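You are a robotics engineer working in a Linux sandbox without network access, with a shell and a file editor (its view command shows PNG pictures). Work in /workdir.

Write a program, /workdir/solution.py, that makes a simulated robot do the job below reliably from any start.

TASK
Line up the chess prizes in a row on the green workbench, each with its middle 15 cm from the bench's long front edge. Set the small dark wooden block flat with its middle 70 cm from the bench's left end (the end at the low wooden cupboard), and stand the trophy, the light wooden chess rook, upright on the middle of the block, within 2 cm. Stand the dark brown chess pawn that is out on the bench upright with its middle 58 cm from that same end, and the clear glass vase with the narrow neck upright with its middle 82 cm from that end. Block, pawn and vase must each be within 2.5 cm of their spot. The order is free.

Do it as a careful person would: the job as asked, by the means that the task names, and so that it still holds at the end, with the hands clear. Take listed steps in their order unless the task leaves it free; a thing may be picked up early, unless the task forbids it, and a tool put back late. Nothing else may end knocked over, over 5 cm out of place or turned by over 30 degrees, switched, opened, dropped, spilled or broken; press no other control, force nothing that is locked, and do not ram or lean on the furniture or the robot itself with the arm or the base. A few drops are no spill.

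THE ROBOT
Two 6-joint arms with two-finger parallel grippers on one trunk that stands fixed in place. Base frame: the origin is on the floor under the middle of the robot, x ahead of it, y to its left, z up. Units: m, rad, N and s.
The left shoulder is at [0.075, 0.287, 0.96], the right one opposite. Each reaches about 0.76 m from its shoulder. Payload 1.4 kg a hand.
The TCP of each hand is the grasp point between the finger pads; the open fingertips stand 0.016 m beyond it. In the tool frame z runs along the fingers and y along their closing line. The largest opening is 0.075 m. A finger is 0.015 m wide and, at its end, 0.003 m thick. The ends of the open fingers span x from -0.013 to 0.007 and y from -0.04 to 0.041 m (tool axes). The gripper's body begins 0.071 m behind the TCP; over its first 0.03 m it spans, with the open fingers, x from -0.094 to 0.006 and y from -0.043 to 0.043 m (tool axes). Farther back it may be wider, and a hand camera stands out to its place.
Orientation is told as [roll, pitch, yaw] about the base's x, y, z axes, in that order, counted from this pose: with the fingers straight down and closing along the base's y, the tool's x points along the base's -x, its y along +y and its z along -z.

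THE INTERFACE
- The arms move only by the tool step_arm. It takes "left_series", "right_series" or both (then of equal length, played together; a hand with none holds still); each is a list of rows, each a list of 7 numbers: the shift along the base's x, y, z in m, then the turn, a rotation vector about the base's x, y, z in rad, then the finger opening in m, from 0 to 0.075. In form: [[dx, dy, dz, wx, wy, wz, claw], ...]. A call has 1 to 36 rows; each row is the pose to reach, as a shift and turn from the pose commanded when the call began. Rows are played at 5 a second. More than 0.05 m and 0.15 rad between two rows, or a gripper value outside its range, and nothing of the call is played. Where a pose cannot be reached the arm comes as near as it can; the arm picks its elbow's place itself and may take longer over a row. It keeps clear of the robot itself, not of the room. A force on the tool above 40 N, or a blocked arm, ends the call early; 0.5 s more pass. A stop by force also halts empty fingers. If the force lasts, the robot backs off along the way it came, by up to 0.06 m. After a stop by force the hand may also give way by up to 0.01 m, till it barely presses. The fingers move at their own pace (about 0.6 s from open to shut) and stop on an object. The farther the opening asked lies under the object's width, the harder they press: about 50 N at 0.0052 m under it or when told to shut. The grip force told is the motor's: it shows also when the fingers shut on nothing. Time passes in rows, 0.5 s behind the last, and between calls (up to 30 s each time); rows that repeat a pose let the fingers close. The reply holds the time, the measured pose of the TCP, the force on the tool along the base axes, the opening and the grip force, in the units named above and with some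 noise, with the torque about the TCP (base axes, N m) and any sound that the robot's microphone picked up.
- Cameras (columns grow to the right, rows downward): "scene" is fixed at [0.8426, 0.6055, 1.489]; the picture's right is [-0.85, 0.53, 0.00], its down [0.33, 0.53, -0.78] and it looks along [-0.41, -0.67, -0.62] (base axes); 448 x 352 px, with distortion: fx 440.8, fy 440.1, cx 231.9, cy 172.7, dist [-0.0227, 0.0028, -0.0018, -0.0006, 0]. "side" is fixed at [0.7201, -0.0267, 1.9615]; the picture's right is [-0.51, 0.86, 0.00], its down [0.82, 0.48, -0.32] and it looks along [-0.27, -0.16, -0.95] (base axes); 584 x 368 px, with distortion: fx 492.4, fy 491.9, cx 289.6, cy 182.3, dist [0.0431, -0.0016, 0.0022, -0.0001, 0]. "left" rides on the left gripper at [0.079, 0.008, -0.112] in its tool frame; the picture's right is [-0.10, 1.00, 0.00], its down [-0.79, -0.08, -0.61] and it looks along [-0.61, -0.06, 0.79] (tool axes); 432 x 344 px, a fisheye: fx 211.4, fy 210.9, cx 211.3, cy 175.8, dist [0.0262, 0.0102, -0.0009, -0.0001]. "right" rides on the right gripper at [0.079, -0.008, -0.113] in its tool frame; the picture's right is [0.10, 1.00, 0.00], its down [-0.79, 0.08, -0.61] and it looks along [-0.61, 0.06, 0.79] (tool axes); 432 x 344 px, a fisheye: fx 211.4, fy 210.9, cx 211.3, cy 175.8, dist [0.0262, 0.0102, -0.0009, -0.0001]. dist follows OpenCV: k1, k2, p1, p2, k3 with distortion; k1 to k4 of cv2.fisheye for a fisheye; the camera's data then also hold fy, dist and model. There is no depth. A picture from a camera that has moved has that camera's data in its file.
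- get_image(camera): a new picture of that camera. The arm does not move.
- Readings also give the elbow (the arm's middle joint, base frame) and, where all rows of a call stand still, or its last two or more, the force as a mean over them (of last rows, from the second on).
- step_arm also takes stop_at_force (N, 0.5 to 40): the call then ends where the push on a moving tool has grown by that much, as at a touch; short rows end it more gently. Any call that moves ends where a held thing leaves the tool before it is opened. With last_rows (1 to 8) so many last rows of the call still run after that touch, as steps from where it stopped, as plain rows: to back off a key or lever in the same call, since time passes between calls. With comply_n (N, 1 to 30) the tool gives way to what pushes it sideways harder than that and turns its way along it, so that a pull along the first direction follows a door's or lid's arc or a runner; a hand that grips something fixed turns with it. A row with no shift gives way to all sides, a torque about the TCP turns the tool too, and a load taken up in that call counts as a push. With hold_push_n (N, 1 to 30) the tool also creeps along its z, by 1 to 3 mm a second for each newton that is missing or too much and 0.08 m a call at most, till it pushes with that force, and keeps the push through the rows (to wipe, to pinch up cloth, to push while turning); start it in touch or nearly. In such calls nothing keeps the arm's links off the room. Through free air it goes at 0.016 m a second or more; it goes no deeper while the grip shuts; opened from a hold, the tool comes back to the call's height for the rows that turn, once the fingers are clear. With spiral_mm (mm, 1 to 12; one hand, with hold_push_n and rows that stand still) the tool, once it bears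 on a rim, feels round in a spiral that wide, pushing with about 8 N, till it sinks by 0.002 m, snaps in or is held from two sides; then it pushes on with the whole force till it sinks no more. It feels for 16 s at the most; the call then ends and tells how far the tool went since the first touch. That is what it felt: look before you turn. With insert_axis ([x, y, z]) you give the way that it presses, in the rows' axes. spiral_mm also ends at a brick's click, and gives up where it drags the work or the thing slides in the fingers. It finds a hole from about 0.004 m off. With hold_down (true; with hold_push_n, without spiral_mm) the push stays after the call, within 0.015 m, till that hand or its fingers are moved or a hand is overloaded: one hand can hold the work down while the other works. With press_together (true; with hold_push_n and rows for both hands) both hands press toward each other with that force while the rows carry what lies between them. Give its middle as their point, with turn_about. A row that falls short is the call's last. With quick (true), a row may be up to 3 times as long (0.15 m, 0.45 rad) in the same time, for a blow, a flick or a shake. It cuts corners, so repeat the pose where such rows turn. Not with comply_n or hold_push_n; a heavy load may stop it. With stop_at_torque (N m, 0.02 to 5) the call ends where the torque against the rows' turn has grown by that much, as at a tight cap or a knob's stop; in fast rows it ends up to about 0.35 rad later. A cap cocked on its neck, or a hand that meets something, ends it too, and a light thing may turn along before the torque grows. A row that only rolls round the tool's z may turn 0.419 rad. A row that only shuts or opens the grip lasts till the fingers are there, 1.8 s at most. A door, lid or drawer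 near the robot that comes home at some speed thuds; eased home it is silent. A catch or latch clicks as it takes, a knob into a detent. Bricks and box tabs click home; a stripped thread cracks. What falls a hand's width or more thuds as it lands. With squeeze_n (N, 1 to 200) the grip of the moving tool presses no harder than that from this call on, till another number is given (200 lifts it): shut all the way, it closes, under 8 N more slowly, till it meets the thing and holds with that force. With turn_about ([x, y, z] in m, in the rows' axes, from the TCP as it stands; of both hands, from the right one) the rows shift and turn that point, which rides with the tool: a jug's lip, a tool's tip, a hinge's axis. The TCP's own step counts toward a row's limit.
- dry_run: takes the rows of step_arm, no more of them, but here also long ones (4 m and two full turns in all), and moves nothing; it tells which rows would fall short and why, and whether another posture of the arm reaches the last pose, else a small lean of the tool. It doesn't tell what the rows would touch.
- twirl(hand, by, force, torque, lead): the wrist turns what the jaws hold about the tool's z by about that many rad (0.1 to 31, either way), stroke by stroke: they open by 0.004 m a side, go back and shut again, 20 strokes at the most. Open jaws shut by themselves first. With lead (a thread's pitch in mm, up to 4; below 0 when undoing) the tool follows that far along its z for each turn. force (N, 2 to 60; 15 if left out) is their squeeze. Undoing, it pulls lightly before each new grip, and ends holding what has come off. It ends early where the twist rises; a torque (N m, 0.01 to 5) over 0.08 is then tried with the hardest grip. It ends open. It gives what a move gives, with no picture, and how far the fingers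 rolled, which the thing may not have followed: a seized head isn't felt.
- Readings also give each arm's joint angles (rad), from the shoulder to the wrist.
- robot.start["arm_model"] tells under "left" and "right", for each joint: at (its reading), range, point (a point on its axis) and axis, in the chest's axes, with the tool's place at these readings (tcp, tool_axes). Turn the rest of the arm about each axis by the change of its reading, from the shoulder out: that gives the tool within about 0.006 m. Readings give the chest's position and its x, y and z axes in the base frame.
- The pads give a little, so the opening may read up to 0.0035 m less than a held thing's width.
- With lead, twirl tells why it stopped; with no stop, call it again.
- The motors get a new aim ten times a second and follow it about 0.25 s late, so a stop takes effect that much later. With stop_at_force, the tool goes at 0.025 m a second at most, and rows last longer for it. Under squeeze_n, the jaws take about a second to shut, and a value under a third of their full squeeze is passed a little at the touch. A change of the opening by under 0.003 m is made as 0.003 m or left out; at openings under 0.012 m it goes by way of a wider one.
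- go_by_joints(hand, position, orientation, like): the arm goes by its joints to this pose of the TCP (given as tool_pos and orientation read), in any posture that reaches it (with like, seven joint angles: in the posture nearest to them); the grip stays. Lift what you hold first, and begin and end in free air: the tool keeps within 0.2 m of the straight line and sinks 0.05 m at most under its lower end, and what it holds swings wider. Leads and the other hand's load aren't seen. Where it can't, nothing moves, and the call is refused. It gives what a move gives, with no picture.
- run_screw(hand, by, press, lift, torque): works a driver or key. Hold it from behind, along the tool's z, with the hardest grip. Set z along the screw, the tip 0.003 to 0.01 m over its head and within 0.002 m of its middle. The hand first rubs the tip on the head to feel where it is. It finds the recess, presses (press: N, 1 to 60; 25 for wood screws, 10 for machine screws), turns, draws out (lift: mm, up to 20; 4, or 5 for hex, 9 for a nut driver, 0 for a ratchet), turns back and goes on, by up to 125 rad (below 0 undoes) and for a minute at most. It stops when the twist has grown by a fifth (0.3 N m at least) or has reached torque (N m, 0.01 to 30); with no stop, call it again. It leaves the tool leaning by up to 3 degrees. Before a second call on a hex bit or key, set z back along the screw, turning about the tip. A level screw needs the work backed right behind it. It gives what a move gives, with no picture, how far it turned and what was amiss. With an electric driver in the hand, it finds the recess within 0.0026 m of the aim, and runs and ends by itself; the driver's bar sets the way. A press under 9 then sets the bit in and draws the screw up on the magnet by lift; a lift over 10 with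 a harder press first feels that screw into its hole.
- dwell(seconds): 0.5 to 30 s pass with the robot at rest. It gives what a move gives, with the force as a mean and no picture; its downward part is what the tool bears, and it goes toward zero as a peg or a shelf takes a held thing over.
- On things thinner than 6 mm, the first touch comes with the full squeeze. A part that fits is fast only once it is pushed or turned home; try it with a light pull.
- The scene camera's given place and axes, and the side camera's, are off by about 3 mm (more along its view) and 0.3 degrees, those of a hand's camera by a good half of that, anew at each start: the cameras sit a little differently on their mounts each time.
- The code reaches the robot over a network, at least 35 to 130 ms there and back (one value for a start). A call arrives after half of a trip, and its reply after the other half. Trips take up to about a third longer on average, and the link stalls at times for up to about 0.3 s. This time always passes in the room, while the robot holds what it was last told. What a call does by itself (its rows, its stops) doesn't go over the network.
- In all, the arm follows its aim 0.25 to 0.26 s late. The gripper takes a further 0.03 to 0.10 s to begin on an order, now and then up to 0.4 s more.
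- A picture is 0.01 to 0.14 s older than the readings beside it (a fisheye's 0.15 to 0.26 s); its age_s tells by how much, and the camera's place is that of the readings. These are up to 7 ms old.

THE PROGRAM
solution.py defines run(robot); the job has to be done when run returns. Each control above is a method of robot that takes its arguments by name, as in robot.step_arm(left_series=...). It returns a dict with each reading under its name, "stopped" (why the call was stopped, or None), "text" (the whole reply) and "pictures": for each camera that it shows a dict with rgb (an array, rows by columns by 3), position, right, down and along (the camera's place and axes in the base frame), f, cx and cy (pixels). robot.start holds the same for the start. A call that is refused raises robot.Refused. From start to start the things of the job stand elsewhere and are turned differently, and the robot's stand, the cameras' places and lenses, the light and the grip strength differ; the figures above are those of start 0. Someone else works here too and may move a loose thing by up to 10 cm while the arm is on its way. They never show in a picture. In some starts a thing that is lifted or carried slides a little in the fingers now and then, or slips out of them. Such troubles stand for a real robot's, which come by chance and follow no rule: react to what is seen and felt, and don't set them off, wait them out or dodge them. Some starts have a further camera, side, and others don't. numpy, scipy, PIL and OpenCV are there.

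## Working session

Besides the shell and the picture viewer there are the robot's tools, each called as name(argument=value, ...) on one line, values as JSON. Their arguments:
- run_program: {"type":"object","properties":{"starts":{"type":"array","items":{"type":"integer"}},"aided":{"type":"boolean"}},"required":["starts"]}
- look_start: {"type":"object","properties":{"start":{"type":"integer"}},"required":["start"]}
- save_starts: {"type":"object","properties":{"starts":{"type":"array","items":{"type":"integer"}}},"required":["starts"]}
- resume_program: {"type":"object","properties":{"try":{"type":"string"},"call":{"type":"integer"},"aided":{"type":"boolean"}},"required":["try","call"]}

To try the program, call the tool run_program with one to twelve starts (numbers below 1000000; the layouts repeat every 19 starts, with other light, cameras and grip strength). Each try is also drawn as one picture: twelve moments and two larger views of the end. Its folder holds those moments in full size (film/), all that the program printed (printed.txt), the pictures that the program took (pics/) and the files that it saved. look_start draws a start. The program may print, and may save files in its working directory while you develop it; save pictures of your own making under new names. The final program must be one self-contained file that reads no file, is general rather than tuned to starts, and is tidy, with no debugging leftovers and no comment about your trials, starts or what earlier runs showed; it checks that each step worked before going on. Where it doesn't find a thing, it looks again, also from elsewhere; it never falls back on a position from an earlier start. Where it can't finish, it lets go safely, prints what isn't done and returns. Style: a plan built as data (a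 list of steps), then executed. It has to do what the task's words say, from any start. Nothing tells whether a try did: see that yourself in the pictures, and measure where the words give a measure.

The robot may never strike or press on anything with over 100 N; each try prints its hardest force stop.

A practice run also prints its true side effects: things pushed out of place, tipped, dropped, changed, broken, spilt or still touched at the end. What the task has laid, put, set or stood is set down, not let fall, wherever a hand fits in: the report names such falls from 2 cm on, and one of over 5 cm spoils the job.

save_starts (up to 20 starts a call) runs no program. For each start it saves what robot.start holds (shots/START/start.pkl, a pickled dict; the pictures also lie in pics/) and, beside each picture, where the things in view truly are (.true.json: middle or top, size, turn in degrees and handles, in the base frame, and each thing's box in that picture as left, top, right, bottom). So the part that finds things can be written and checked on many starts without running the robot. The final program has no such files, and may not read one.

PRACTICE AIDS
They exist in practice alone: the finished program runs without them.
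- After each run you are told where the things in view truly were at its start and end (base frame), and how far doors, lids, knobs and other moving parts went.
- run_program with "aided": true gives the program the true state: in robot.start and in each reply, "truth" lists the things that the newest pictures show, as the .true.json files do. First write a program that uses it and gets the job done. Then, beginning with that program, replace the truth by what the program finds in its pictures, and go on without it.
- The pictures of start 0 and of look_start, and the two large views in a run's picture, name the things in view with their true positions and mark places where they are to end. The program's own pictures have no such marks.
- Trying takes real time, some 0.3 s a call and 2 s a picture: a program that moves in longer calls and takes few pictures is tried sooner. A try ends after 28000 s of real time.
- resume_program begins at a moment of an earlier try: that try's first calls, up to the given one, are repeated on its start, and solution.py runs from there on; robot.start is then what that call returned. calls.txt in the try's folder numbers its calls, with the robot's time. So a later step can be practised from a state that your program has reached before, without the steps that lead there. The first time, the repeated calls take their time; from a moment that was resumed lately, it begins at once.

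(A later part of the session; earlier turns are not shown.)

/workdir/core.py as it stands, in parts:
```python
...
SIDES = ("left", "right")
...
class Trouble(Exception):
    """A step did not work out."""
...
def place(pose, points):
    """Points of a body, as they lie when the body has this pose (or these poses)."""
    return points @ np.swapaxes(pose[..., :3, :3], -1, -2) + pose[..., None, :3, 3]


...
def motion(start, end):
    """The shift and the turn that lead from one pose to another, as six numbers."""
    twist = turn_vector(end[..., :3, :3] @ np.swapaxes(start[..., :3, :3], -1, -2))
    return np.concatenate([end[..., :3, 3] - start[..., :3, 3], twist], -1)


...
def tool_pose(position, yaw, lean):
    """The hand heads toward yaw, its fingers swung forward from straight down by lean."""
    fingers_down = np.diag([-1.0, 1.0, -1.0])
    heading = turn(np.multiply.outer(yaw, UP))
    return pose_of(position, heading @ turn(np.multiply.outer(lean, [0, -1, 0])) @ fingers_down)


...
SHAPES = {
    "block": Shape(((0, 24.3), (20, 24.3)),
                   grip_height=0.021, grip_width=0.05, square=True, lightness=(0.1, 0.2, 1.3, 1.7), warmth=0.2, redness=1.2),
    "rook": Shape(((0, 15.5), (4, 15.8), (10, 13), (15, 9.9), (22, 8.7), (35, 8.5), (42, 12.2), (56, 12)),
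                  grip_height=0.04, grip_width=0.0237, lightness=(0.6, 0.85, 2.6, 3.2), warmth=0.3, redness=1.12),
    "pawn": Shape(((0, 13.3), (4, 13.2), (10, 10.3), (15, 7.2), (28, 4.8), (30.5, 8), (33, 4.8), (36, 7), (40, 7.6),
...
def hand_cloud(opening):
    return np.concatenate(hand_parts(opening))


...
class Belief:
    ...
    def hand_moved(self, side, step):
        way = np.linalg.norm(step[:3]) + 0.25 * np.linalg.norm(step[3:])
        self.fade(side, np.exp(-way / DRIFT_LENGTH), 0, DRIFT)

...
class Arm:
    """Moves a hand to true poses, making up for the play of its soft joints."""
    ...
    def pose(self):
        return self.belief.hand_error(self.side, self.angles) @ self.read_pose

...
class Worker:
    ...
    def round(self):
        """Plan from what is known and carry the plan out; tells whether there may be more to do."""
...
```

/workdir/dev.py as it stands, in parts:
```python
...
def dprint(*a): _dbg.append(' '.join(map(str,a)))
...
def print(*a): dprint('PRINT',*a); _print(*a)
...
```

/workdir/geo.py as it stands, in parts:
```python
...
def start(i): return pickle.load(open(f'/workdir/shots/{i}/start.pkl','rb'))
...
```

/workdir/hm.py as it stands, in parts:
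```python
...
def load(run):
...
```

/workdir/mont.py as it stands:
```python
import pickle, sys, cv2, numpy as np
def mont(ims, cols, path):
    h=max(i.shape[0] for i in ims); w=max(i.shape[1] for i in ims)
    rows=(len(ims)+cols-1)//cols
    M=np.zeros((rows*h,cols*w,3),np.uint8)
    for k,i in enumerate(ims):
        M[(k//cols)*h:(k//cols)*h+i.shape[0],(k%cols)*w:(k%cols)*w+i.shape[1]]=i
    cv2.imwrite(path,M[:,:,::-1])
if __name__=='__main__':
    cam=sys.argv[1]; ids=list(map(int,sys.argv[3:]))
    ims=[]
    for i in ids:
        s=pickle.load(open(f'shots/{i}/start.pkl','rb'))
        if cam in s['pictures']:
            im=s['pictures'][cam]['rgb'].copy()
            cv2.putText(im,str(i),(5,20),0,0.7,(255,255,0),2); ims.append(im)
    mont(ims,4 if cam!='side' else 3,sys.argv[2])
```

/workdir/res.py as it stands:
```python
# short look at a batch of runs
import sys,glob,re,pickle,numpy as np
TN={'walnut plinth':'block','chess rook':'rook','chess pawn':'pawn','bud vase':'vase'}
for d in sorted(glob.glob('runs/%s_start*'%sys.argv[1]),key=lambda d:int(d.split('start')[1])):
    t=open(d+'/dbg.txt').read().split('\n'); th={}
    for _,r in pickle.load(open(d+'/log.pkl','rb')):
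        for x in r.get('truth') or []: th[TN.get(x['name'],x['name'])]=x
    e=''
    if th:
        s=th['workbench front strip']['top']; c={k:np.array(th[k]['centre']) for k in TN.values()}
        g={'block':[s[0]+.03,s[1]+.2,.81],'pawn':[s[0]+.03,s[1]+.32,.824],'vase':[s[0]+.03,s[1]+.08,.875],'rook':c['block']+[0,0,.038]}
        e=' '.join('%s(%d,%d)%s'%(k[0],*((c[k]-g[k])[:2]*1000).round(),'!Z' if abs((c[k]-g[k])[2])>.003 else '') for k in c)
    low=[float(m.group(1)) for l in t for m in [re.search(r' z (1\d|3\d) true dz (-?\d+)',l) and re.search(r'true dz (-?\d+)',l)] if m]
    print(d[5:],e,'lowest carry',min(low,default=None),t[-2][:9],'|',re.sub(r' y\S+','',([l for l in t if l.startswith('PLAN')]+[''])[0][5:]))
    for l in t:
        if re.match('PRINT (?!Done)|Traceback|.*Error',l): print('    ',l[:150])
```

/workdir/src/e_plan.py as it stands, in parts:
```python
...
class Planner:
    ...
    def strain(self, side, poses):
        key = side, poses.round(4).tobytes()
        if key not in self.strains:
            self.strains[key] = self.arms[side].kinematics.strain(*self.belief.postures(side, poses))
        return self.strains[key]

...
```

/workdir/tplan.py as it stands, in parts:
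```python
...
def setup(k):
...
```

run_program(starts=[40,41,42,44,46,47,48,49,50,51,52,53], aided=true)

```text
start 40: the program ran to its end; ended at 229 s after 184 calls; force stops 0; side effects: none; picture: runs/012_start40/film.png
truly, at the start (base frame, m): walnut plinth middle [0.376, -0.201, 0.81], turned 9.0 degrees; workbench front strip top [0.425, -0.15, 0.8], turned -90.0 degrees; chess rook middle [0.385, -0.008, 0.828], turned 10.0 degrees; walnut plinth top top [0.376, -0.201, 0.819], turned -3.0 degrees; chess pawn middle [0.468, 0.259, 0.824], turned -60.0 degrees; bud vase middle [0.509, -0.225, 0.875], turned 129.0 degrees; big cardboard offcut middle [0.645, 0.169, 0.802], turned -88.0 degrees
truly, at the end (base frame, m): walnut plinth middle [0.45, 0.051, 0.81], turned 60.0 degrees; workbench front strip top [0.425, -0.15, 0.8], turned -90.0 degrees; chess rook middle [0.448, 0.054, 0.848], turned 54.0 degrees; walnut plinth top top [0.45, 0.051, 0.819], turned 48.0 degrees; chess pawn middle [0.452, 0.169, 0.824], turned -75.0 degrees; bud vase middle [0.452, -0.066, 0.875], turned 144.0 degrees; super glue tube middle [0.649, -0.448, 0.805], turned 118.0 degrees
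truly, parts that move: right turn button turns from 0 (shut) to 90 (open) degrees: -0 at the start, -0 to -0 on the way, -0 at the end; blue motor shaft turns from 0 (shut) to 360 (open) degrees: 0 at the start, 0 to 0 on the way, 0 at the end; left turn button turns from 0 (shut) to 90 (open) degrees: 0 at the start, 0 to 0 on the way, 0 at the end
Done: block, rook, pawn and vase stand in their places.

start 41: the program ran to its end; ended at 246 s after 207 calls; force stops 0; side effects: none; picture: runs/012_start41/film.png
truly, at the start (base frame, m): walnut plinth middle [0.428, -0.248, 0.81], turned 129.0 degrees; workbench front strip top [0.475, -0.2, 0.8], turned -90.0 degrees; chess rook middle [0.383, -0.041, 0.828], turned -71.0 degrees; walnut plinth top top [0.428, -0.248, 0.819], turned 117.0 degrees; chess pawn middle [0.439, 0.152, 0.824], turned 81.0 degrees; bud vase middle [0.565, -0.243, 0.875], turned -120.0 degrees
truly, at the end (base frame, m): walnut plinth middle [0.501, -0.004, 0.81], turned -135.0 degrees; workbench front strip top [0.475, -0.2, 0.8], turned -90.0 degrees; chess rook middle [0.5, -0.004, 0.848], turned -86.0 degrees; walnut plinth top top [0.501, -0.004, 0.819], turned -147.0 degrees; chess pawn middle [0.499, 0.115, 0.824], turned 66.0 degrees; bud vase middle [0.504, -0.122, 0.875], turned -96.0 degrees
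truly, parts that move: blue motor shaft turns from 0 (shut) to 360 (open) degrees: 0 at the start, 0 to 0 on the way, 0 at the end; right turn button turns from 0 (shut) to 90 (open) degrees: -0 at the start, -0 to -0 on the way, -0 at the end; left turn button turns from 0 (shut) to 90 (open) degrees: 0 at the start, 0 to 0 on the way, 0 at the end
Looking and planning anew: the block is not where it was
Done: block, rook, pawn and vase stand in their places.

start 42: the program ran to its end; ended at 240 s after 201 calls; force stops 0; side effects: none; picture: runs/012_start42/film.png
truly, at the start (base frame, m): walnut plinth middle [0.519, -0.052, 0.81], turned 18.0 degrees; workbench front strip top [0.525, -0.15, 0.8], turned -90.0 degrees; chess rook middle [0.443, -0.05, 0.828], turned 33.0 degrees; walnut plinth top top [0.519, -0.052, 0.819], turned 6.0 degrees; chess pawn middle [0.55, 0.298, 0.824], turned 134.0 degrees; bud vase middle [0.497, -0.319, 0.875], turned 123.0 degrees
truly, at the end (base frame, m): walnut plinth middle [0.554, 0.045, 0.81], turned 76.0 degrees; workbench front strip top [0.525, -0.15, 0.8], turned -90.0 degrees; chess rook middle [0.559, 0.044, 0.848], turned 45.0 degrees; walnut plinth top top [0.554, 0.045, 0.819], turned 64.0 degrees; chess pawn middle [0.552, 0.167, 0.824], turned 119.0 degrees; bud vase middle [0.556, -0.068, 0.875], turned 153.0 degrees
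truly, parts that move: blue motor shaft turns from 0 (shut) to 360 (open) degrees: 0 at the start, 0 to 0 on the way, 0 at the end; right turn button turns from 0 (shut) to 90 (open) degrees: -0 at the start, -0 to -0 on the way, -0 at the end; left turn button turns from 0 (shut) to 90 (open) degrees: 0 at the start, 0 to 0 on the way, 0 at the end
Looking and planning anew: the rook is not where it was
Done: block, rook, pawn and vase stand in their places.

start 44: the program ran to its end; ended at 249 s after 217 calls; force stops 0; side effects: none; picture: runs/012_start44/film.png
truly, at the start (base frame, m): walnut plinth middle [0.449, -0.26, 0.81], turned 147.0 degrees; workbench front strip top [0.475, -0.15, 0.8], turned -90.0 degrees; chess rook middle [0.364, 0.042, 0.828], turned -75.0 degrees; walnut plinth top top [0.449, -0.26, 0.819], turned 135.0 degrees; chess pawn middle [0.438, 0.206, 0.824], turned 60.0 degrees; bud vase middle [0.545, -0.271, 0.875], turned -67.0 degrees
truly, at the end (base frame, m): walnut plinth middle [0.508, 0.054, 0.81], turned -135.0 degrees; workbench front strip top [0.475, -0.15, 0.8], turned -90.0 degrees; chess rook middle [0.511, 0.051, 0.848], turned -59.0 degrees; walnut plinth top top [0.508, 0.054, 0.819], turned -147.0 degrees; chess pawn middle [0.5, 0.167, 0.824], turned 60.0 degrees; bud vase middle [0.505, -0.067, 0.875], turned -42.0 degrees
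truly, parts that move: blue motor shaft turns from 0 (shut) to 360 (open) degrees: 0 at the start, 0 to 0 on the way, 0 at the end; right turn button turns from 0 (shut) to 90 (open) degrees: -0 at the start, -0 to -0 on the way, -0 at the end; left turn button turns from 0 (shut) to 90 (open) degrees: 0 at the start, 0 to 0 on the way, 0 at the end
Looking and planning anew: the block is not where it was
Done: block, rook, pawn and vase stand in their places.

start 46: the program ran to its end; ended at 217 s after 190 calls; force stops 0; side effects: none; picture: runs/012_start46/film.png
truly, at the start (base frame, m): walnut plinth middle [0.496, -0.172, 0.81], turned -53.0 degrees; workbench front strip top [0.475, -0.2, 0.8], turned -90.0 degrees; chess rook middle [0.417, 0.031, 0.828], turned -38.0 degrees; walnut plinth top top [0.496, -0.172, 0.819], turned -65.0 degrees; chess pawn middle [0.378, 0.274, 0.824], turned -25.0 degrees; bud vase middle [0.551, -0.311, 0.875], turned -22.0 degrees; big cardboard offcut middle [0.695, 0.119, 0.802], turned -88.0 degrees
truly, at the end (base frame, m): walnut plinth middle [0.5, -0.003, 0.81], turned -76.0 degrees; workbench front strip top [0.475, -0.2, 0.8], turned -90.0 degrees; chess rook middle [0.502, -0.003, 0.848], turned -23.0 degrees; walnut plinth top top [0.5, -0.003, 0.819], turned -88.0 degrees; chess pawn middle [0.5, 0.115, 0.824], turned -56.0 degrees; bud vase middle [0.503, -0.122, 0.875], turned -7.0 degrees
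truly, parts that move: right turn button turns from 0 (shut) to 90 (open) degrees: -0 at the start, -0 to -0 on the way, -0 at the end; left turn button turns from 0 (shut) to 90 (open) degrees: 0 at the start, 0 to 0 on the way, 0 at the end
Done: block, rook, pawn and vase stand in their places.

start 47: the program ran to its end; ended at 255 s after 205 calls; force stops 0; side effects: none; picture: runs/012_start47/film.png
truly, at the start (base frame, m): walnut plinth middle [0.42, -0.248, 0.81], turned 128.0 degrees; workbench front strip top [0.425, -0.2, 0.8], turned -90.0 degrees; chess rook middle [0.458, -0.117, 0.828], turned -104.0 degrees; walnut plinth top top [0.42, -0.248, 0.819], turned 116.0 degrees; chess pawn middle [0.394, 0.265, 0.824], turned 164.0 degrees; bud vase middle [0.484, -0.394, 0.875], turned 108.0 degrees; big cardboard offcut middle [0.645, 0.119, 0.802], turned -88.0 degrees; black cross connector middle [0.678, -0.362, 0.81], turned -74.0 degrees
truly, at the end (base frame, m): walnut plinth middle [0.452, 0.003, 0.81], turned 135.0 degrees; workbench front strip top [0.425, -0.2, 0.8], turned -90.0 degrees; chess rook middle [0.455, 0.005, 0.848], turned -78.0 degrees; walnut plinth top top [0.452, 0.003, 0.819], turned 123.0 degrees; chess pawn middle [0.45, 0.12, 0.824], turned 135.0 degrees; bud vase middle [0.452, -0.116, 0.875], turned 153.0 degrees; motor lead middle [0.628, 0.572, 0.811]; super glue tube middle [0.649, -0.498, 0.805], turned 118.0 degrees; motor lead connector middle [0.665, 0.416, 0.805], turned -32.0 degrees
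truly, parts that move: blue motor shaft turns from 0 (shut) to 360 (open) degrees: 0 at the start, 0 to 0 on the way, 0 at the end; right turn button turns from 0 (shut) to 90 (open) degrees: -0 at the start, -0 to -0 on the way, -0 at the end; left turn button turns from 0 (shut) to 90 (open) degrees: 0 at the start, 0 to 0 on the way, 0 at the end
Looking and planning anew: the rook is not where it was
Done: block, rook, pawn and vase stand in their places.

start 48: the program ran to its end; ended at 231 s after 185 calls; force stops 0; side effects: none; picture: runs/012_start48/film.png
truly, at the start (base frame, m): walnut plinth middle [0.385, -0.249, 0.81], turned 41.0 degrees; workbench front strip top [0.475, -0.2, 0.8], turned -90.0 degrees; chess rook middle [0.413, -0.024, 0.828], turned -77.0 degrees; walnut plinth top top [0.385, -0.249, 0.819], turned 29.0 degrees; chess pawn middle [0.496, 0.324, 0.824], turned 177.0 degrees; bud vase middle [0.571, -0.148, 0.875], turned -129.0 degrees; big cardboard offcut middle [0.695, 0.119, 0.802], turned -88.0 degrees
truly, at the end (base frame, m): walnut plinth middle [0.501, 0.0, 0.81], turned 45.0 degrees; workbench front strip top [0.475, -0.2, 0.8], turned -90.0 degrees; chess rook middle [0.502, 0.002, 0.848], turned -92.0 degrees; walnut plinth top top [0.501, 0.0, 0.819], turned 33.0 degrees; chess pawn middle [0.502, 0.119, 0.824], turned 162.0 degrees; bud vase middle [0.504, -0.118, 0.875], turned -129.0 degrees
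truly, parts that move: blue motor shaft turns from 0 (shut) to 360 (open) degrees: 0 at the start, 0 to 0 on the way, 0 at the end; left outlet switch turns from -12 (shut) to 12 (open) degrees: -12 at the start, -12 to -12 on the way, -12 at the end; left turn button turns from 0 (shut) to 90 (open) degrees: 0 at the start, 0 to 0 on the way, 0 at the end; right turn button turns from 0 (shut) to 90 (open) degrees: -0 at the start, -0 to -0 on the way, -0 at the end
Done: block, rook, pawn and vase stand in their places.

start 49: the program ran to its end; ended at 228 s after 184 calls; force stops 0; side effects: none; picture: runs/012_start49/film.png
truly, at the start (base frame, m): walnut plinth middle [0.498, -0.201, 0.81], turned 66.0 degrees; workbench front strip top [0.475, -0.25, 0.8], turned -90.0 degrees; chess rook middle [0.413, -0.087, 0.828], turned -8.0 degrees; walnut plinth top top [0.498, -0.201, 0.819], turned 54.0 degrees; chess pawn middle [0.468, 0.278, 0.824], turned 144.0 degrees; bud vase middle [0.486, -0.347, 0.875], turned 171.0 degrees; big cardboard offcut middle [0.695, 0.069, 0.802], turned -88.0 degrees
truly, at the end (base frame, m): walnut plinth middle [0.502, -0.052, 0.81], turned 135.0 degrees; workbench front strip top [0.475, -0.25, 0.8], turned -90.0 degrees; chess rook middle [0.502, -0.051, 0.848], turned -8.0 degrees; walnut plinth top top [0.502, -0.052, 0.819], turned 123.0 degrees; chess pawn middle [0.502, 0.066, 0.824], turned 114.0 degrees; bud vase middle [0.504, -0.17, 0.875], turned -175.0 degrees
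truly, parts that move: right turn button turns from 0 (shut) to 90 (open) degrees: -0 at the start, -0 to -0 on the way, -0 at the end; blue motor shaft turns from 0 (shut) to 360 (open) degrees: 0 at the start, 0 to 0 on the way, 0 at the end; left turn button turns from 0 (shut) to 90 (open) degrees: 0 at the start, 0 to 0 on the way, 0 at the end; left outlet switch turns from -12 (shut) to 12 (open) degrees: -12 at the start, -12 to -12 on the way, -12 at the end
Done: block, rook, pawn and vase stand in their places.

start 50: the program ran to its end; ended at 296 s after 227 calls; force stops 0; side effects: none; picture: runs/012_start50/film.png
truly, at the start (base frame, m): walnut plinth middle [0.373, -0.313, 0.81], turned 84.0 degrees; workbench front strip top [0.475, -0.25, 0.8], turned -90.0 degrees; chess rook middle [0.402, -0.169, 0.828], turned 89.0 degrees; walnut plinth top top [0.373, -0.313, 0.819], turned 72.0 degrees; chess pawn middle [0.422, 0.28, 0.824], turned -41.0 degrees; bud vase middle [0.518, -0.235, 0.875], turned 81.0 degrees; big cardboard offcut middle [0.695, 0.069, 0.802], turned -88.0 degrees
truly, at the end (base frame, m): walnut plinth middle [0.5, -0.055, 0.81], turned 120.0 degrees; workbench front strip top [0.475, -0.25, 0.8], turned -90.0 degrees; chess rook middle [0.499, -0.058, 0.848], turned 89.0 degrees; walnut plinth top top [0.5, -0.055, 0.819], turned 108.0 degrees; chess pawn middle [0.501, 0.065, 0.824], turned -71.0 degrees; bud vase middle [0.504, -0.172, 0.875], turned 81.0 degrees
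truly, parts that move: blue motor shaft turns from 0 (shut) to 360 (open) degrees: 0 at the start, 0 to 0 on the way, 0 at the end; right turn button turns from 0 (shut) to 90 (open) degrees: -0 at the start, -0 to -0 on the way, -0 at the end; left turn button turns from 0 (shut) to 90 (open) degrees: 0 at the start, 0 to 0 on the way, 0 at the end
Done: block, rook, pawn and vase stand in their places.

start 51: the program ran to its end; ended at 228 s after 186 calls; force stops 0; side effects: none; picture: runs/012_start51/film.png
truly, at the start (base frame, m): walnut plinth middle [0.378, -0.17, 0.81], turned -79.0 degrees; workbench front strip top [0.475, -0.2, 0.8], turned -90.0 degrees; chess rook middle [0.429, 0.042, 0.828], turned 143.0 degrees; walnut plinth top top [0.378, -0.17, 0.819], turned -91.0 degrees; chess pawn middle [0.484, 0.325, 0.824], turned -32.0 degrees; bud vase middle [0.572, -0.143, 0.875], turned 24.0 degrees; big cardboard offcut middle [0.695, 0.119, 0.802], turned -88.0 degrees
truly, at the end (base frame, m): walnut plinth middle [0.501, -0.002, 0.81], turned -91.0 degrees; workbench front strip top [0.475, -0.2, 0.8], turned -90.0 degrees; chess rook middle [0.501, -0.001, 0.848], turned 143.0 degrees; walnut plinth top top [0.501, -0.002, 0.819], turned -103.0 degrees; chess pawn middle [0.502, 0.115, 0.824], turned -62.0 degrees; bud vase middle [0.502, -0.119, 0.875], turned 24.0 degrees
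truly, parts that move: right turn button turns from 0 (shut) to 90 (open) degrees: -0 at the start, -0 to -0 on the way, -0 at the end; left turn button turns from 0 (shut) to 90 (open) degrees: 0 at the start, 0 to 0 on the way, 0 at the end; left outlet switch turns from -12 (shut) to 12 (open) degrees: -12 at the start, -12 to -12 on the way, -12 at the end
Done: block, rook, pawn and vase stand in their places.

start 52: the program ran to its end; ended at 226 s after 192 calls; force stops 0; side effects: none; picture: runs/012_start52/film.png
truly, at the start (base frame, m): walnut plinth middle [0.442, -0.241, 0.81], turned 64.0 degrees; workbench front strip top [0.475, -0.2, 0.8], turned -90.0 degrees; chess rook middle [0.414, -0.09, 0.828], turned 91.0 degrees; walnut plinth top top [0.442, -0.241, 0.819], turned 52.0 degrees; chess pawn middle [0.43, 0.154, 0.824], turned 47.0 degrees; bud vase middle [0.434, -0.35, 0.875], turned 117.0 degrees; big cardboard offcut middle [0.695, 0.119, 0.802], turned -88.0 degrees
truly, at the end (base frame, m): walnut plinth middle [0.502, 0.0, 0.81], turned 106.0 degrees; workbench front strip top [0.475, -0.2, 0.8], turned -90.0 degrees; chess rook middle [0.502, 0.002, 0.848], turned 79.0 degrees; walnut plinth top top [0.502, 0.0, 0.819], turned 94.0 degrees; chess pawn middle [0.5, 0.117, 0.824], turned 48.0 degrees; bud vase middle [0.507, -0.118, 0.875], turned 132.0 degrees
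truly, parts that move: right turn button turns from 0 (shut) to 90 (open) degrees: -0 at the start, -0 to -0 on the way, -0 at the end; left turn button turns from 0 (shut) to 90 (open) degrees: 0 at the start, 0 to 0 on the way, 0 at the end
Looking and planning anew: the rook is not where it was
Done: block, rook, pawn and vase stand in their places.

start 53: the program ran to its end; ended at 250 s after 204 calls; force stops 0; side effects: none; picture: runs/012_start53/film.png
truly, at the start (base frame, m): walnut plinth middle [0.328, -0.259, 0.81], turned -46.0 degrees; workbench front strip top [0.425, -0.25, 0.8], turned -90.0 degrees; chess rook middle [0.382, -0.182, 0.828], turned 170.0 degrees; walnut plinth top top [0.328, -0.259, 0.819], turned -58.0 degrees; chess pawn middle [0.359, 0.066, 0.824], turned 86.0 degrees; bud vase middle [0.502, -0.393, 0.875], turned -105.0 degrees; big cardboard offcut middle [0.645, 0.069, 0.802], turned -88.0 degrees; black cross connector middle [0.678, -0.412, 0.81], turned -74.0 degrees
truly, at the end (base frame, m): walnut plinth middle [0.453, -0.049, 0.81], turned 30.0 degrees; workbench front strip top [0.425, -0.25, 0.8], turned -90.0 degrees; chess rook middle [0.453, -0.05, 0.848], turned -175.0 degrees; walnut plinth top top [0.453, -0.049, 0.819], turned 18.0 degrees; chess pawn middle [0.453, 0.071, 0.824], turned 101.0 degrees; bud vase middle [0.455, -0.17, 0.875], turned -75.0 degrees; motor lead middle [0.628, 0.522, 0.811]
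truly, parts that move: blue motor shaft turns from 0 (shut) to 360 (open) degrees: 0 at the start, 0 to 0 on the way, 0 at the end; right turn button turns from 0 (shut) to 90 (open) degrees: -0 at the start, -0 to -0 on the way, -0 at the end; left turn button turns from 0 (shut) to 90 (open) degrees: 0 at the start, 0 to 0 on the way, 0 at the end
Looking and planning anew: the block is not where it was
Done: block, rook, pawn and vase stand in their places.
```

```bash
cd /workdir && python res.py 012 | cut -c1-110
```

```text
012_start40 b(-5,1) r(-2,3) p(-3,-1) v(-3,4) lowest carry 9.0 cpu 22.36 | block r L25 c2.2 | rook l L20 c1.6 |
012_start41 b(-4,-4) r(-1,0) p(-6,-5) v(-1,-2) lowest carry 9.0 cpu 26.92 | block r L30 c1.7 | rook r L30 c2.2
     PRINT Looking and planning anew: the block is not where it was
012_start42 b(-1,-5) r(5,-1) p(-3,-3) v(1,2) lowest carry 9.0 cpu 25.68 | block r L35 c4.7 | rook l L40 c2.6 |
     PRINT Looking and planning anew: the rook is not where it was
012_start44 b(3,4) r(3,-3) p(-5,-3) v(0,3) lowest carry 4.0 cpu 29.25 | block r L35 c2.4 | rook l L30 c2.4 | p
     PRINT Looking and planning anew: the block is not where it was
012_start46 b(-5,-3) r(2,0) p(-5,-5) v(-2,-2) lowest carry 10.0 cpu 22.75 | block r L25 c1.6 | rook l L30 c2.0
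012_start47 b(-3,3) r(3,2) p(-5,0) v(-3,4) lowest carry 9.0 cpu 25.11 | block r L25 c1.7 | rook r L25 c1.9 | p
     PRINT Looking and planning anew: the rook is not where it was
012_start48 b(-4,0) r(1,2) p(-3,-1) v(-1,2) lowest carry 9.0 cpu 22.78 | block r L30 c3.2 | rook r L30 c2.1 | 
012_start49 b(-3,-2) r(0,1) p(-3,-4) v(-1,0) lowest carry 9.0 cpu 20.33 | block r L25 c1.2 | rook r L25 c1.9 |
012_start50 b(-5,-5) r(-1,-3) p(-4,-5) v(-1,-2) lowest carry 8.0 cpu 77.91 | rook r L15 c0.5 | block r L25 c1.
012_start51 b(-4,-2) r(0,1) p(-3,-5) v(-3,1) lowest carry 9.0 cpu 22.02 | block r L30 c2.6 | rook l L30 c2.1 |
012_start52 b(-3,0) r(0,2) p(-5,-3) v(2,2) lowest carry 7.0 cpu 24.14 | block r L30 c2.9 | rook r L30 c2.0 | p
     PRINT Looking and planning anew: the rook is not where it was
012_start53 b(-2,1) r(0,-1) p(-2,1) v(0,0) lowest carry 9.0 cpu 30.62 | block r L15 c2.4 | rook r L15 c1.5 | p
     PRINT Looking and planning anew: the block is not where it was
```

```bash
cd /workdir && cat > fault_drop.py <<'EOF'


# ---- fault injection: every thing is let go once in mid-carry
_dropped=set(); _legs={}
_send=Arm.send
def _fsend(s,steps,**o):
    tag=_rec[0].tag.split()
    if tag[0]=='carry' and len(steps)>=5 and tag[1] not in _dropped and np.linalg.norm(steps[-1][:2])>0.015:
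        n=tag[1]; _legs[n]=_legs.get(n,0)+1; z=s.pose[2,3]-0.8-SHAPES[n].grip_height
        if (z>0.026 if n=='rook' else _legs[n]>=1+int(s.robot.start['left_tool_pos'][0]*1e4)%2):
            _dropped.add(n); dprint('FAULT drop',n,'at',round(z*1000)); before=s.read_pose; w=s.width
            rows=[[*map(float,st),(w+0.006 if k in (1,2) else 0.0)] for k,st in enumerate(steps)]
            s.reply=s.robot.step_arm(**{f"{s.side}_series":rows}); s.belief.hand_moved(s.side,motion(before,s.read_pose))
            if s.reply['stopped']: s.lead[:]=0; raise Trouble(s.reply['stopped'])
            return
    return _send(s,steps,**o)
Arm.send=_fsend
EOF
cat core.py dev.py fault_drop.py > solution.py
```

```text
(no output)
```

run_program(starts=[54,55,56,57,58,59], aided=true)

```text
start 54: the program ran to its end; ended at 313 s after 268 calls; force stops 0; side effects: rook tipped; picture: runs/013_start54/film.png
truly, at the start (base frame, m): walnut plinth middle [0.471, -0.256, 0.81], turned 77.0 degrees; workbench front strip top [0.475, -0.2, 0.8], turned -90.0 degrees; chess rook middle [0.498, -0.123, 0.828], turned 77.0 degrees; walnut plinth top top [0.471, -0.256, 0.819], turned 65.0 degrees; chess pawn middle [0.506, 0.334, 0.824], turned -98.0 degrees; bud vase middle [0.579, -0.255, 0.875], turned 177.0 degrees
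truly, at the end (base frame, m): walnut plinth middle [0.504, 0.002, 0.81], turned 120.0 degrees; workbench front strip top [0.475, -0.2, 0.8], turned -90.0 degrees; chess rook middle [0.463, -0.062, 0.814], turned -110.0 degrees; walnut plinth top top [0.504, 0.002, 0.819], turned 108.0 degrees; chess pawn middle [0.503, 0.118, 0.824], turned -114.0 degrees; bud vase middle [0.499, -0.117, 0.875], turned -172.0 degrees
truly, parts that move: left turn button turns from 0 (shut) to 90 (open) degrees: 0 at the start, 0 to 0 on the way, 0 at the end; right turn button turns from 0 (shut) to 90 (open) degrees: -0 at the start, -0 to -0 on the way, -0 at the end; left outlet switch turns from -12 (shut) to 12 (open) degrees: -12 at the start, -12 to -12 on the way, -12 at the end; blue motor shaft turns from 0 (shut) to 360 (open) degrees: 0 at the start, 0 to 0 on the way, 0 at the end
Looking and planning anew: the block slipped out
Looking and planning anew: the pawn slid in the fingers
Looking and planning anew: the rook slipped out
Looking and planning anew: the right hand does not get to its place
Not done: the rook is not in its place

start 55: the program ran to its end; ended at 395 s after 314 calls; force stops 0; side effects: pawn tipped; picture: runs/013_start55/film.png
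truly, at the start (base frame, m): walnut plinth middle [0.546, -0.178, 0.81], turned -133.0 degrees; workbench front strip top [0.475, -0.2, 0.8], turned -90.0 degrees; chess rook middle [0.439, -0.017, 0.828], turned -166.0 degrees; walnut plinth top top [0.546, -0.178, 0.819], turned -145.0 degrees; chess pawn middle [0.367, 0.213, 0.824], turned 91.0 degrees; bud vase middle [0.435, -0.331, 0.875], turned -84.0 degrees; big cardboard offcut middle [0.695, 0.119, 0.802], turned -88.0 degrees
truly, at the end (base frame, m): walnut plinth middle [0.509, 0.0, 0.81], turned -75.0 degrees; workbench front strip top [0.475, -0.2, 0.8], turned -90.0 degrees; chess rook middle [0.51, 0.0, 0.848], turned -147.0 degrees; walnut plinth top top [0.509, 0.0, 0.819], turned -87.0 degrees; chess pawn middle [0.371, 0.178, 0.81], turned 97.0 degrees; bud vase middle [0.499, -0.124, 0.875], turned -61.0 degrees
truly, parts that move: blue motor shaft turns from 0 (shut) to 360 (open) degrees: 0 at the start, 0 to 0 on the way, 0 at the end; right turn button turns from 0 (shut) to 90 (open) degrees: -0 at the start, -0 to -0 on the way, -0 at the end; left turn button turns from 0 (shut) to 90 (open) degrees: 0 at the start, 0 to 0 on the way, 0 at the end
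Looking and planning anew: the rook slipped out
Looking and planning anew: the pawn slipped out
Looking and planning anew: the vase slid in the fingers
Not found: the pawn
Not done: the pawn is not in its place

start 56: the program ran to its end; ended at 572 s after 429 calls; force stops 0; side effects: rook tipped; picture: runs/013_start56/film.png
truly, at the start (base frame, m): walnut plinth middle [0.417, -0.123, 0.81], turned -33.0 degrees; workbench front strip top [0.475, -0.2, 0.8], turned -90.0 degrees; chess rook middle [0.39, 0.069, 0.828], turned -36.0 degrees; walnut plinth top top [0.417, -0.123, 0.819], turned -45.0 degrees; chess pawn middle [0.522, 0.318, 0.824], turned 107.0 degrees; bud vase middle [0.538, -0.337, 0.875], turned 29.0 degrees; big cardboard offcut middle [0.695, 0.119, 0.802], turned -88.0 degrees
truly, at the end (base frame, m): walnut plinth middle [0.501, -0.009, 0.81], turned -61.0 degrees; workbench front strip top [0.475, -0.2, 0.8], turned -90.0 degrees; chess rook middle [0.465, 0.052, 0.814], turned 34.0 degrees; walnut plinth top top [0.501, -0.009, 0.819], turned -73.0 degrees; chess pawn middle [0.501, 0.114, 0.824], turned 50.0 degrees; bud vase middle [0.538, -0.337, 0.875], turned 29.0 degrees
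truly, parts that move: left turn button turns from 0 (shut) to 90 (open) degrees: 0 at the start, 0 to 0 on the way, 0 at the end; right turn button turns from 0 (shut) to 90 (open) degrees: -0 at the start, -0 to -0 on the way, -0 at the end; left outlet switch turns from -12 (shut) to 12 (open) degrees: -12 at the start, -12 to -12 on the way, -12 at the end; blue motor shaft turns from 0 (shut) to 360 (open) degrees: 0 at the start, 0 to 0 on the way, 0 at the end
Looking and planning anew: the pawn is not where it was
Looking and planning anew: the block slipped out
Looking and planning anew: the rook slipped out
Looking and planning anew: the rook is not where it was
Looking and planning anew: the rook is not where it was
Looking and planning anew: the rook is not to be seen between the fingers
Looking and planning anew: the rook is not to be seen between the fingers
Looking and planning anew: the rook is not to be seen between the fingers
Looking and planning anew: the rook is not to be seen between the fingers
Looking and planning anew: the rook is not to be seen between the fingers
Looking and planning anew: the rook is not to be seen between the fingers
Looking and planning anew: the rook is not to be seen between the fingers
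Looking and planning anew: the rook is not to be seen between the fingers
Looking and planning anew: the rook is not to be seen between the fingers
Not found: the rook
Not done: the rook is not in its place
Not done: the vase is not in its place

start 57: the program ran to its end; ended at 344 s after 272 calls; force stops 0; side effects: rook tipped; picture: runs/013_start57/film.png
truly, at the start (base frame, m): walnut plinth middle [0.441, -0.279, 0.81], turned 34.0 degrees; workbench front strip top [0.475, -0.2, 0.8], turned -90.0 degrees; chess rook middle [0.375, -0.046, 0.828], turned 9.0 degrees; walnut plinth top top [0.441, -0.279, 0.819], turned 22.0 degrees; chess pawn middle [0.459, 0.188, 0.824], turned -120.0 degrees; bud vase middle [0.548, -0.302, 0.875], turned 177.0 degrees
truly, at the end (base frame, m): walnut plinth middle [0.502, -0.002, 0.81], turned 60.0 degrees; workbench front strip top [0.475, -0.2, 0.8], turned -90.0 degrees; chess rook middle [0.512, -0.067, 0.814], turned 62.0 degrees; walnut plinth top top [0.502, -0.002, 0.819], turned 48.0 degrees; chess pawn middle [0.503, 0.121, 0.824], turned -131.0 degrees; bud vase middle [0.503, -0.119, 0.875], turned -166.0 degrees
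truly, parts that move: blue motor shaft turns from 0 (shut) to 360 (open) degrees: 0 at the start, 0 to 0 on the way, 0 at the end; right turn button turns from 0 (shut) to 90 (open) degrees: -0 at the start, -0 to -0 on the way, -0 at the end; left turn button turns from 0 (shut) to 90 (open) degrees: 0 at the start, 0 to 0 on the way, 0 at the end
Looking and planning anew: the block slipped out
Looking and planning anew: the rook slipped out
Looking and planning anew: the pawn slipped out
Looking and planning anew: the right hand does not get to its place
Not done: the rook is not in its place

start 58: the program ran to its end; ended at 617 s after 465 calls; force stops 0; side effects: rook tipped; picture: runs/013_start58/film.png
truly, at the start (base frame, m): walnut plinth middle [0.474, -0.184, 0.81], turned 129.0 degrees; workbench front strip top [0.475, -0.15, 0.8], turned -90.0 degrees; chess rook middle [0.39, -0.037, 0.828], turned -155.0 degrees; walnut plinth top top [0.474, -0.184, 0.819], turned 117.0 degrees; chess pawn middle [0.431, 0.179, 0.824], turned -106.0 degrees; bud vase middle [0.563, -0.297, 0.875], turned 61.0 degrees
truly, at the end (base frame, m): walnut plinth middle [0.503, 0.048, 0.81], turned 163.0 degrees; workbench front strip top [0.475, -0.15, 0.8], turned -90.0 degrees; chess rook middle [0.367, 0.028, 0.814], turned 172.0 degrees; walnut plinth top top [0.503, 0.048, 0.819], turned 151.0 degrees; chess pawn middle [0.473, 0.209, 0.824], turned -106.0 degrees; bud vase middle [0.503, -0.07, 0.875], turned 92.0 degrees
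truly, parts that move: blue motor shaft turns from 0 (shut) to 360 (open) degrees: 0 at the start, 0 to 0 on the way, 0 at the end; right turn button turns from 0 (shut) to 90 (open) degrees: -0 at the start, -0 to -0 on the way, -0 at the end; left turn button turns from 0 (shut) to 90 (open) degrees: 0 at the start, 0 to 0 on the way, 0 at the end
Looking and planning anew: the block slipped out
Looking and planning anew: the rook slipped out
Looking and planning anew: the pawn is not where it was
Looking and planning anew: the rook is not where it was
Looking and planning anew: the rook is not to be seen between the fingers
Looking and planning anew: the vase slid in the fingers
Looking and planning anew: the rook is not to be seen between the fingers
Looking and planning anew: the rook is not to be seen between the fingers
Looking and planning anew: the rook is not to be seen between the fingers
Looking and planning anew: the rook is not to be seen between the fingers
Looking and planning anew: the rook is not to be seen between the fingers
Looking and planning anew: the rook is not to be seen between the fingers
Looking and planning anew: the rook is not to be seen between the fingers
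Looking and planning anew: the rook is not to be seen between the fingers
Not found: the rook
Not done: the rook is not in its place
Not done: the pawn is not in its place

start 59: the program ran to its end; ended at 414 s after 348 calls; force stops 0; side effects: none; picture: runs/013_start59/film.png
truly, at the start (base frame, m): walnut plinth middle [0.376, -0.201, 0.81], turned 9.0 degrees; workbench front strip top [0.425, -0.15, 0.8], turned -90.0 degrees; chess rook middle [0.385, -0.008, 0.828], turned 10.0 degrees; walnut plinth top top [0.376, -0.201, 0.819], turned -3.0 degrees; chess pawn middle [0.468, 0.259, 0.824], turned -60.0 degrees; bud vase middle [0.509, -0.225, 0.875], turned 129.0 degrees; big cardboard offcut middle [0.645, 0.169, 0.802], turned -88.0 degrees
truly, at the end (base frame, m): walnut plinth middle [0.453, 0.051, 0.81], turned 14.0 degrees; workbench front strip top [0.425, -0.15, 0.8], turned -90.0 degrees; chess rook middle [0.455, 0.051, 0.848], turned 12.0 degrees; walnut plinth top top [0.453, 0.051, 0.819], turned 2.0 degrees; chess pawn middle [0.451, 0.169, 0.824], turned -68.0 degrees; bud vase middle [0.448, -0.067, 0.875], turned 137.0 degrees; super glue tube middle [0.649, -0.448, 0.805], turned 118.0 degrees; big cardboard offcut middle [0.645, 0.169, 0.802], turned -88.0 degrees
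truly, parts that move: right turn button turns from 0 (shut) to 90 (open) degrees: -0 at the start, -0 to -0 on the way, -0 at the end; blue motor shaft turns from 0 (shut) to 360 (open) degrees: 0 at the start, 0 to 0 on the way, 0 at the end; left turn button turns from 0 (shut) to 90 (open) degrees: 0 at the start, 0 to 0 on the way, 0 at the end
Looking and planning anew: the right arm stopped in row 4 (right hand): the held thing left the tool; the commanded pose is now the measured one
Looking and planning anew: the block slid in the fingers
Looking and planning anew: the rook slipped out
Looking and planning anew: the vase slid in the fingers
Looking and planning anew: the vase slid in the fingers
Done: block, rook, pawn and vase stand in their places.
```

```bash
cd /workdir && for s in 54 55 56 57 58; do grep -A12 "FAULT drop \(rook\|pawn\)" runs/013_start$s/dbg.txt | grep -E "FAULT|look" | head -8 | awk '{printf "%s ", ($1=="FAULT"? $0 : $1)}'; echo; done; python - <<'EOF'
import pickle,cv2
from mont import mont
ims=[]
for s,n in ((54,'chess rook'),(55,'chess pawn'),(56,'chess rook'),(57,'chess rook'),(58,'chess rook')):
    L=pickle.load(open(f'runs/013_start{s}/log.pkl','rb')); k=0; seen=[]
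    for i,(tag,r) in enumerate(L):
        t=[t for t in r.get('truth') or [] if t['name']==n]
        if t and t[0]['tilt']>45 and r.get('pictures'):
            (c,p),=r['pictures'].items(); seen.append((i,tag,c,p,t[0]))
    print(s,seen[0][4],seen[-1][4])
    for i,tag,c,p,t in [seen[0],seen[2],seen[min(6,len(seen)-1)]]:
        im=cv2.resize(p['rgb'],(432,344)); cv2.putText(im,f'{s} {i} {tag}',(5,20),0,0.6,(255,255,0),2); ims.append(im)
mont(ims[:12],4,'v/p.png')
EOF
```

```text
FAULT drop pawn at 10 76 78 80 82 84 86 FAULT drop rook at 33 
FAULT drop rook at 31 79 81 83 85 87 89 91 
FAULT drop pawn at 13 54 56 58 FAULT drop rook at 32 179 181 183 
FAULT drop rook at 32 120 122 124 126 128 130 FAULT drop pawn at 15 
FAULT drop rook at 36 120 122 124 126 128 130 
54 {'name': 'chess rook', 'centre': [0.464, -0.087, 0.814], 'size': [0.031, 0.031, 0.056], 'yaw': -109.0, 'tilt': 93, 'foot_top_z': [0.796, 0.832]} {'name': 'chess rook', 'centre': [0.463, -0.062, 0.814], 'size': [0.031, 0.031, 0.056], 'yaw': -110.0, 'tilt': 93, 'foot_top_z': [0.792, 0.836]}
55 {'name': 'chess pawn', 'centre': [0.371, 0.178, 0.81], 'size': [0.027, 0.027, 0.048], 'yaw': 97.0, 'tilt': 99, 'foot_top_z': [0.791, 0.829]} {'name': 'chess pawn', 'centre': [0.371, 0.178, 0.81], 'size': [0.027, 0.027, 0.048], 'yaw': 97.0, 'tilt': 99, 'foot_top_z': [0.791, 0.829]}
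56 {'name': 'chess rook', 'centre': [0.465, 0.052, 0.814], 'size': [0.031, 0.031, 0.056], 'yaw': 34.0, 'tilt': 93, 'foot_top_z': [0.791, 0.837]} {'name': 'chess rook', 'centre': [0.465, 0.052, 0.814], 'size': [0.031, 0.031, 0.056], 'yaw': 34.0, 'tilt': 93, 'foot_top_z': [0.791, 0.837]}
57 {'name': 'chess rook', 'centre': [0.508, -0.074, 0.814], 'size': [0.031, 0.031, 0.056], 'yaw': 57.0, 'tilt': 93, 'foot_top_z': [0.791, 0.837]} {'name': 'chess rook', 'centre': [0.512, -0.067, 0.814], 'size': [0.031, 0.031, 0.056], 'yaw': 62.0, 'tilt': 93, 'foot_top_z': [0.793, 0.835]}
58 {'name': 'chess rook', 'centre': [0.389, 0.026, 0.814], 'size': [0.031, 0.031, 0.056], 'yaw': 28.0, 'tilt': 93, 'foot_top_z': [0.795, 0.833]} {'name': 'chess rook', 'centre': [0.367, 0.028, 0.814], 'size': [0.031, 0.031, 0.056], 'yaw': 172.0, 'tilt': 93, 'foot_top_z': [0.796, 0.832]}
```

View /workdir/v/p.png

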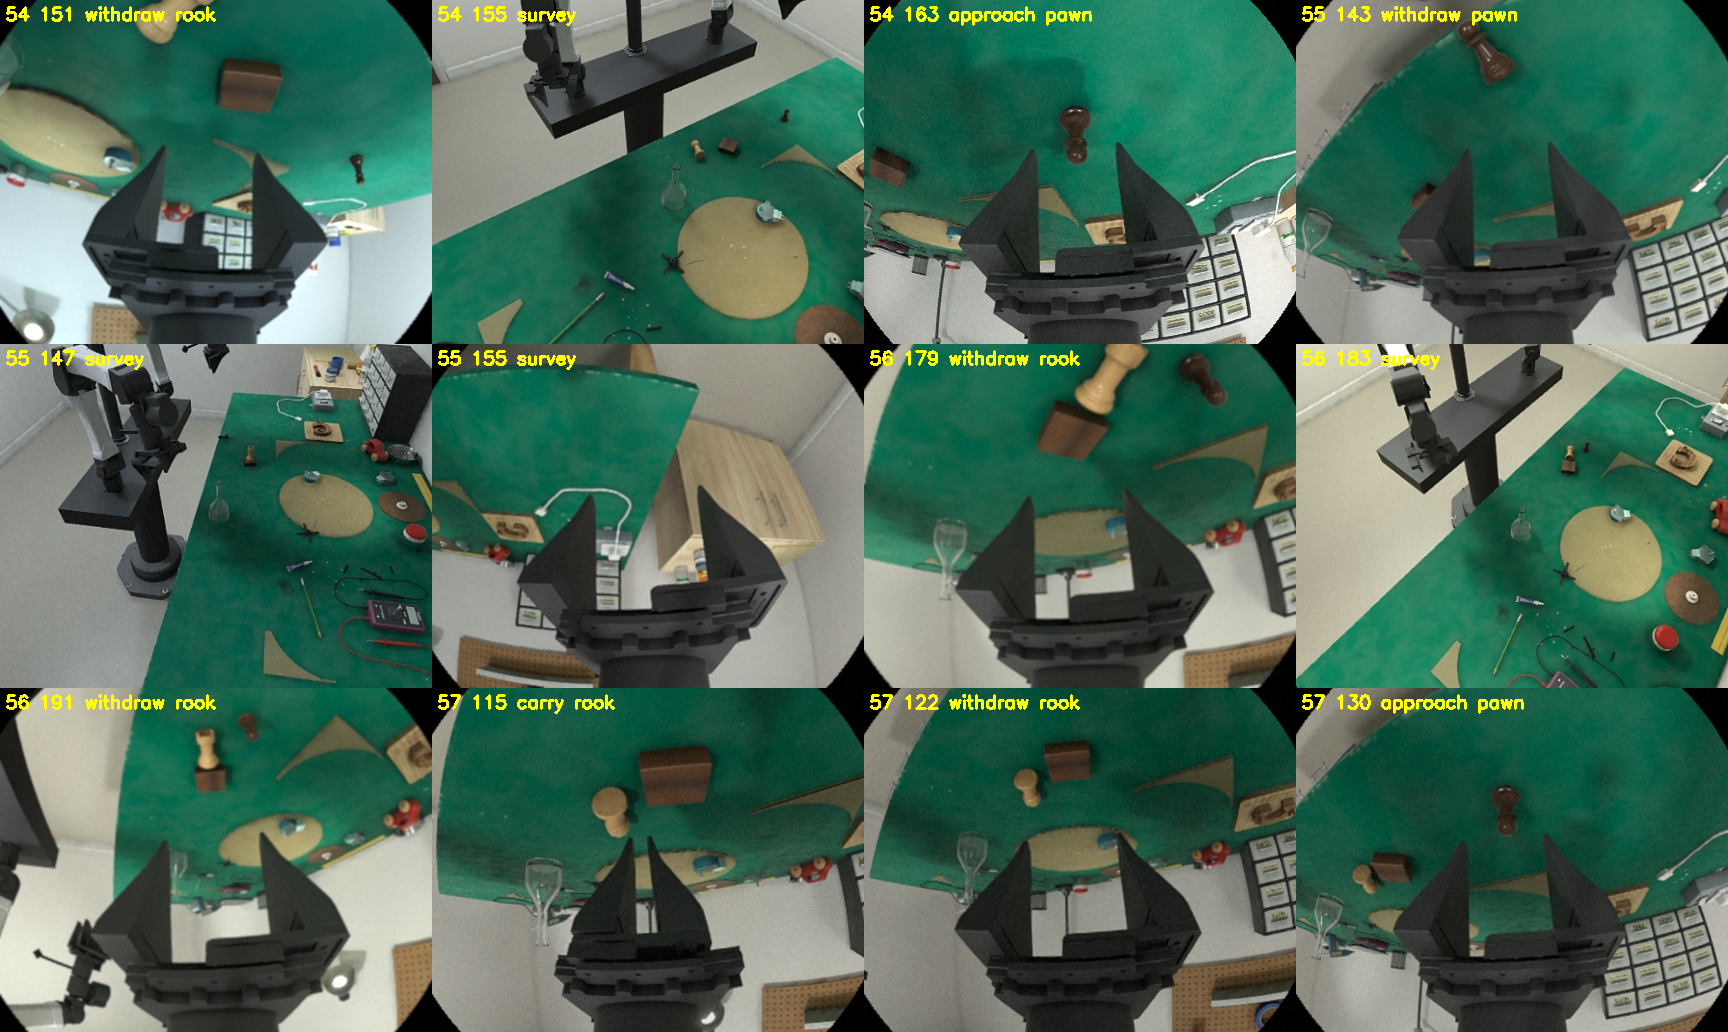

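```bash
cd /workdir && cat > lie.py <<'EOF'
from tplan import *
np.set_printoptions(precision=2,suppress=True,linewidth=200)
W=setup(0); K=W.arms['right'].kinematics; print(K.low,K.high,K.rest)
cloud=hand_cloud(.05); body=cloud[cloud[:,2]<-.02]
for x,y in ((.40,-.05),(.47,-.06),(.55,0.),(.42,.2)):
  print('at',x,y,' rows: lean, cols: heading -180..165; L/R/B = which hand reaches')
  for lean in (-50,-40,-30,-20,0,20,30,40,50,60):
    yaws=np.radians(np.arange(-180,180,15)); P=tool_pose([x,y,.82],yaws,np.full(24,np.radians(lean)))
    ok=[W.planner.strain(s,P)<1 for s in SIDES]
    print('%4d'%lean,''.join('.LRB'[a+2*b] for a,b in zip(*ok)),'body %.0f tips %.0f'%((place(P[0],body)[:,2].min()-.82)*1000,(place(P[0],cloud[cloud[:,2]>-.02])[:,2].min()-.82)*1000))
EOF
OMP_NUM_THREADS=1 python lie.py
```

```text
[-2.58 -1.54  0.03 -1.54  0.03 -2.06] [3.02 2.06 3.05 1.54 3.11 2.06] [0.18 0.09 1.6  1.45 1.57 0.18]
at 0.4 -0.05  rows: lean, cols: heading -180..165; L/R/B = which hand reaches
 -50 .LL...RRR.......LL..RRR. body -31 tips -20
 -40 .LL...RRRR......LL..RRR. body -11 tips -21
 -30 .LLL...RRRR....LLL.RRRR. body -2 tips -20
 -20 .LLL...RRRRR...LLLRRRRR. body 7 tips -19
   0 ..LLL..RRRRRRBBBBRRRRRR. body 24 tips -16
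  20 ..LLLLLLBBBBBBBBBRRRRR.. body 20 tips -17
  30 ...LLLLLBBBBBBBBRRRRRR.. body 17 tips -17
  40 ...LLLLLBBBBBBBBRRRRRR.. body 14 tips -17
  50 ....LLLLLBBBBBBRRRRRR... body -8 tips -16
  60 ....LLLLLBBBBBBRRRRRR... body -34 tips -14
at 0.47 -0.06  rows: lean, cols: heading -180..165; L/R/B = which hand reaches
 -50 ......RR.........L...RR. body -31 tips -20
 -40 ......RRR........L..RRR. body -11 tips -21
 -30 ..L...RRR........L..RRR. body -2 tips -20
 -20 ......RRR........L..RRR. body 7 tips -19
   0 .......RRRRR.....RRRRR.. body 24 tips -16
  20 .......RBBBBRRRRRRRRRR.. body 20 tips -17
  30 ......LBBBBBBBRRRRRRRR.. body 17 tips -17
  40 .....LLLBBBBBBRRRRRRR... body 14 tips -17
  50 .....LLLBBBBBBBRRRRRR... body -8 tips -16
  60 .....LLLLBBBBBBRRRRR.... body -34 tips -14
at 0.55 0.0  rows: lean, cols: heading -180..165; L/R/B = which hand reaches
 -50 ..L...................R. body -31 tips -20
 -40 ......R...........L...R. body -11 tips -21
 -30 ..L...R...........L...R. body -2 tips -20
 -20 ........................ body 7 tips -19
   0 ........................ body 24 tips -16
  20 ........................ body 20 tips -17
  30 ........LLLLBRRRR....... body 17 tips -17
  40 .......LLLLBBBRRRR...... body 14 tips -17
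  50 ......LLLLBBBBBRRRR..... body -8 tips -16
  60 ......LLLLBBBBBRRRR..... body -34 tips -14
at 0.42 0.2  rows: lean, cols: heading -180..165; L/R/B = which hand reaches
 -50 ...LLLL.........LLLL.... body -31 tips -20
 -40 ...LLLL.........LLLL.... body -11 tips -21
 -30 ...LLLLL.......LLLLL.... body -2 tips -20
 -20 ...LLLLLLLLLLLLLLLLL.... body 7 tips -19
   0 ...LLLLLLLLLLLLLLLL..... body 24 tips -16
  20 ....LLLLLLLLLLLLLLL..... body 20 tips -17
  30 .....LLLLLLLLLLLLL...... body 17 tips -17
  40 .....LLLLLLLLLBBBB...... body 14 tips -17
  50 .....LLLLLLLLBBBBBR..... body -8 tips -16
  60 ......LLLLLLBBBBBRRR.... body -34 tips -14
```

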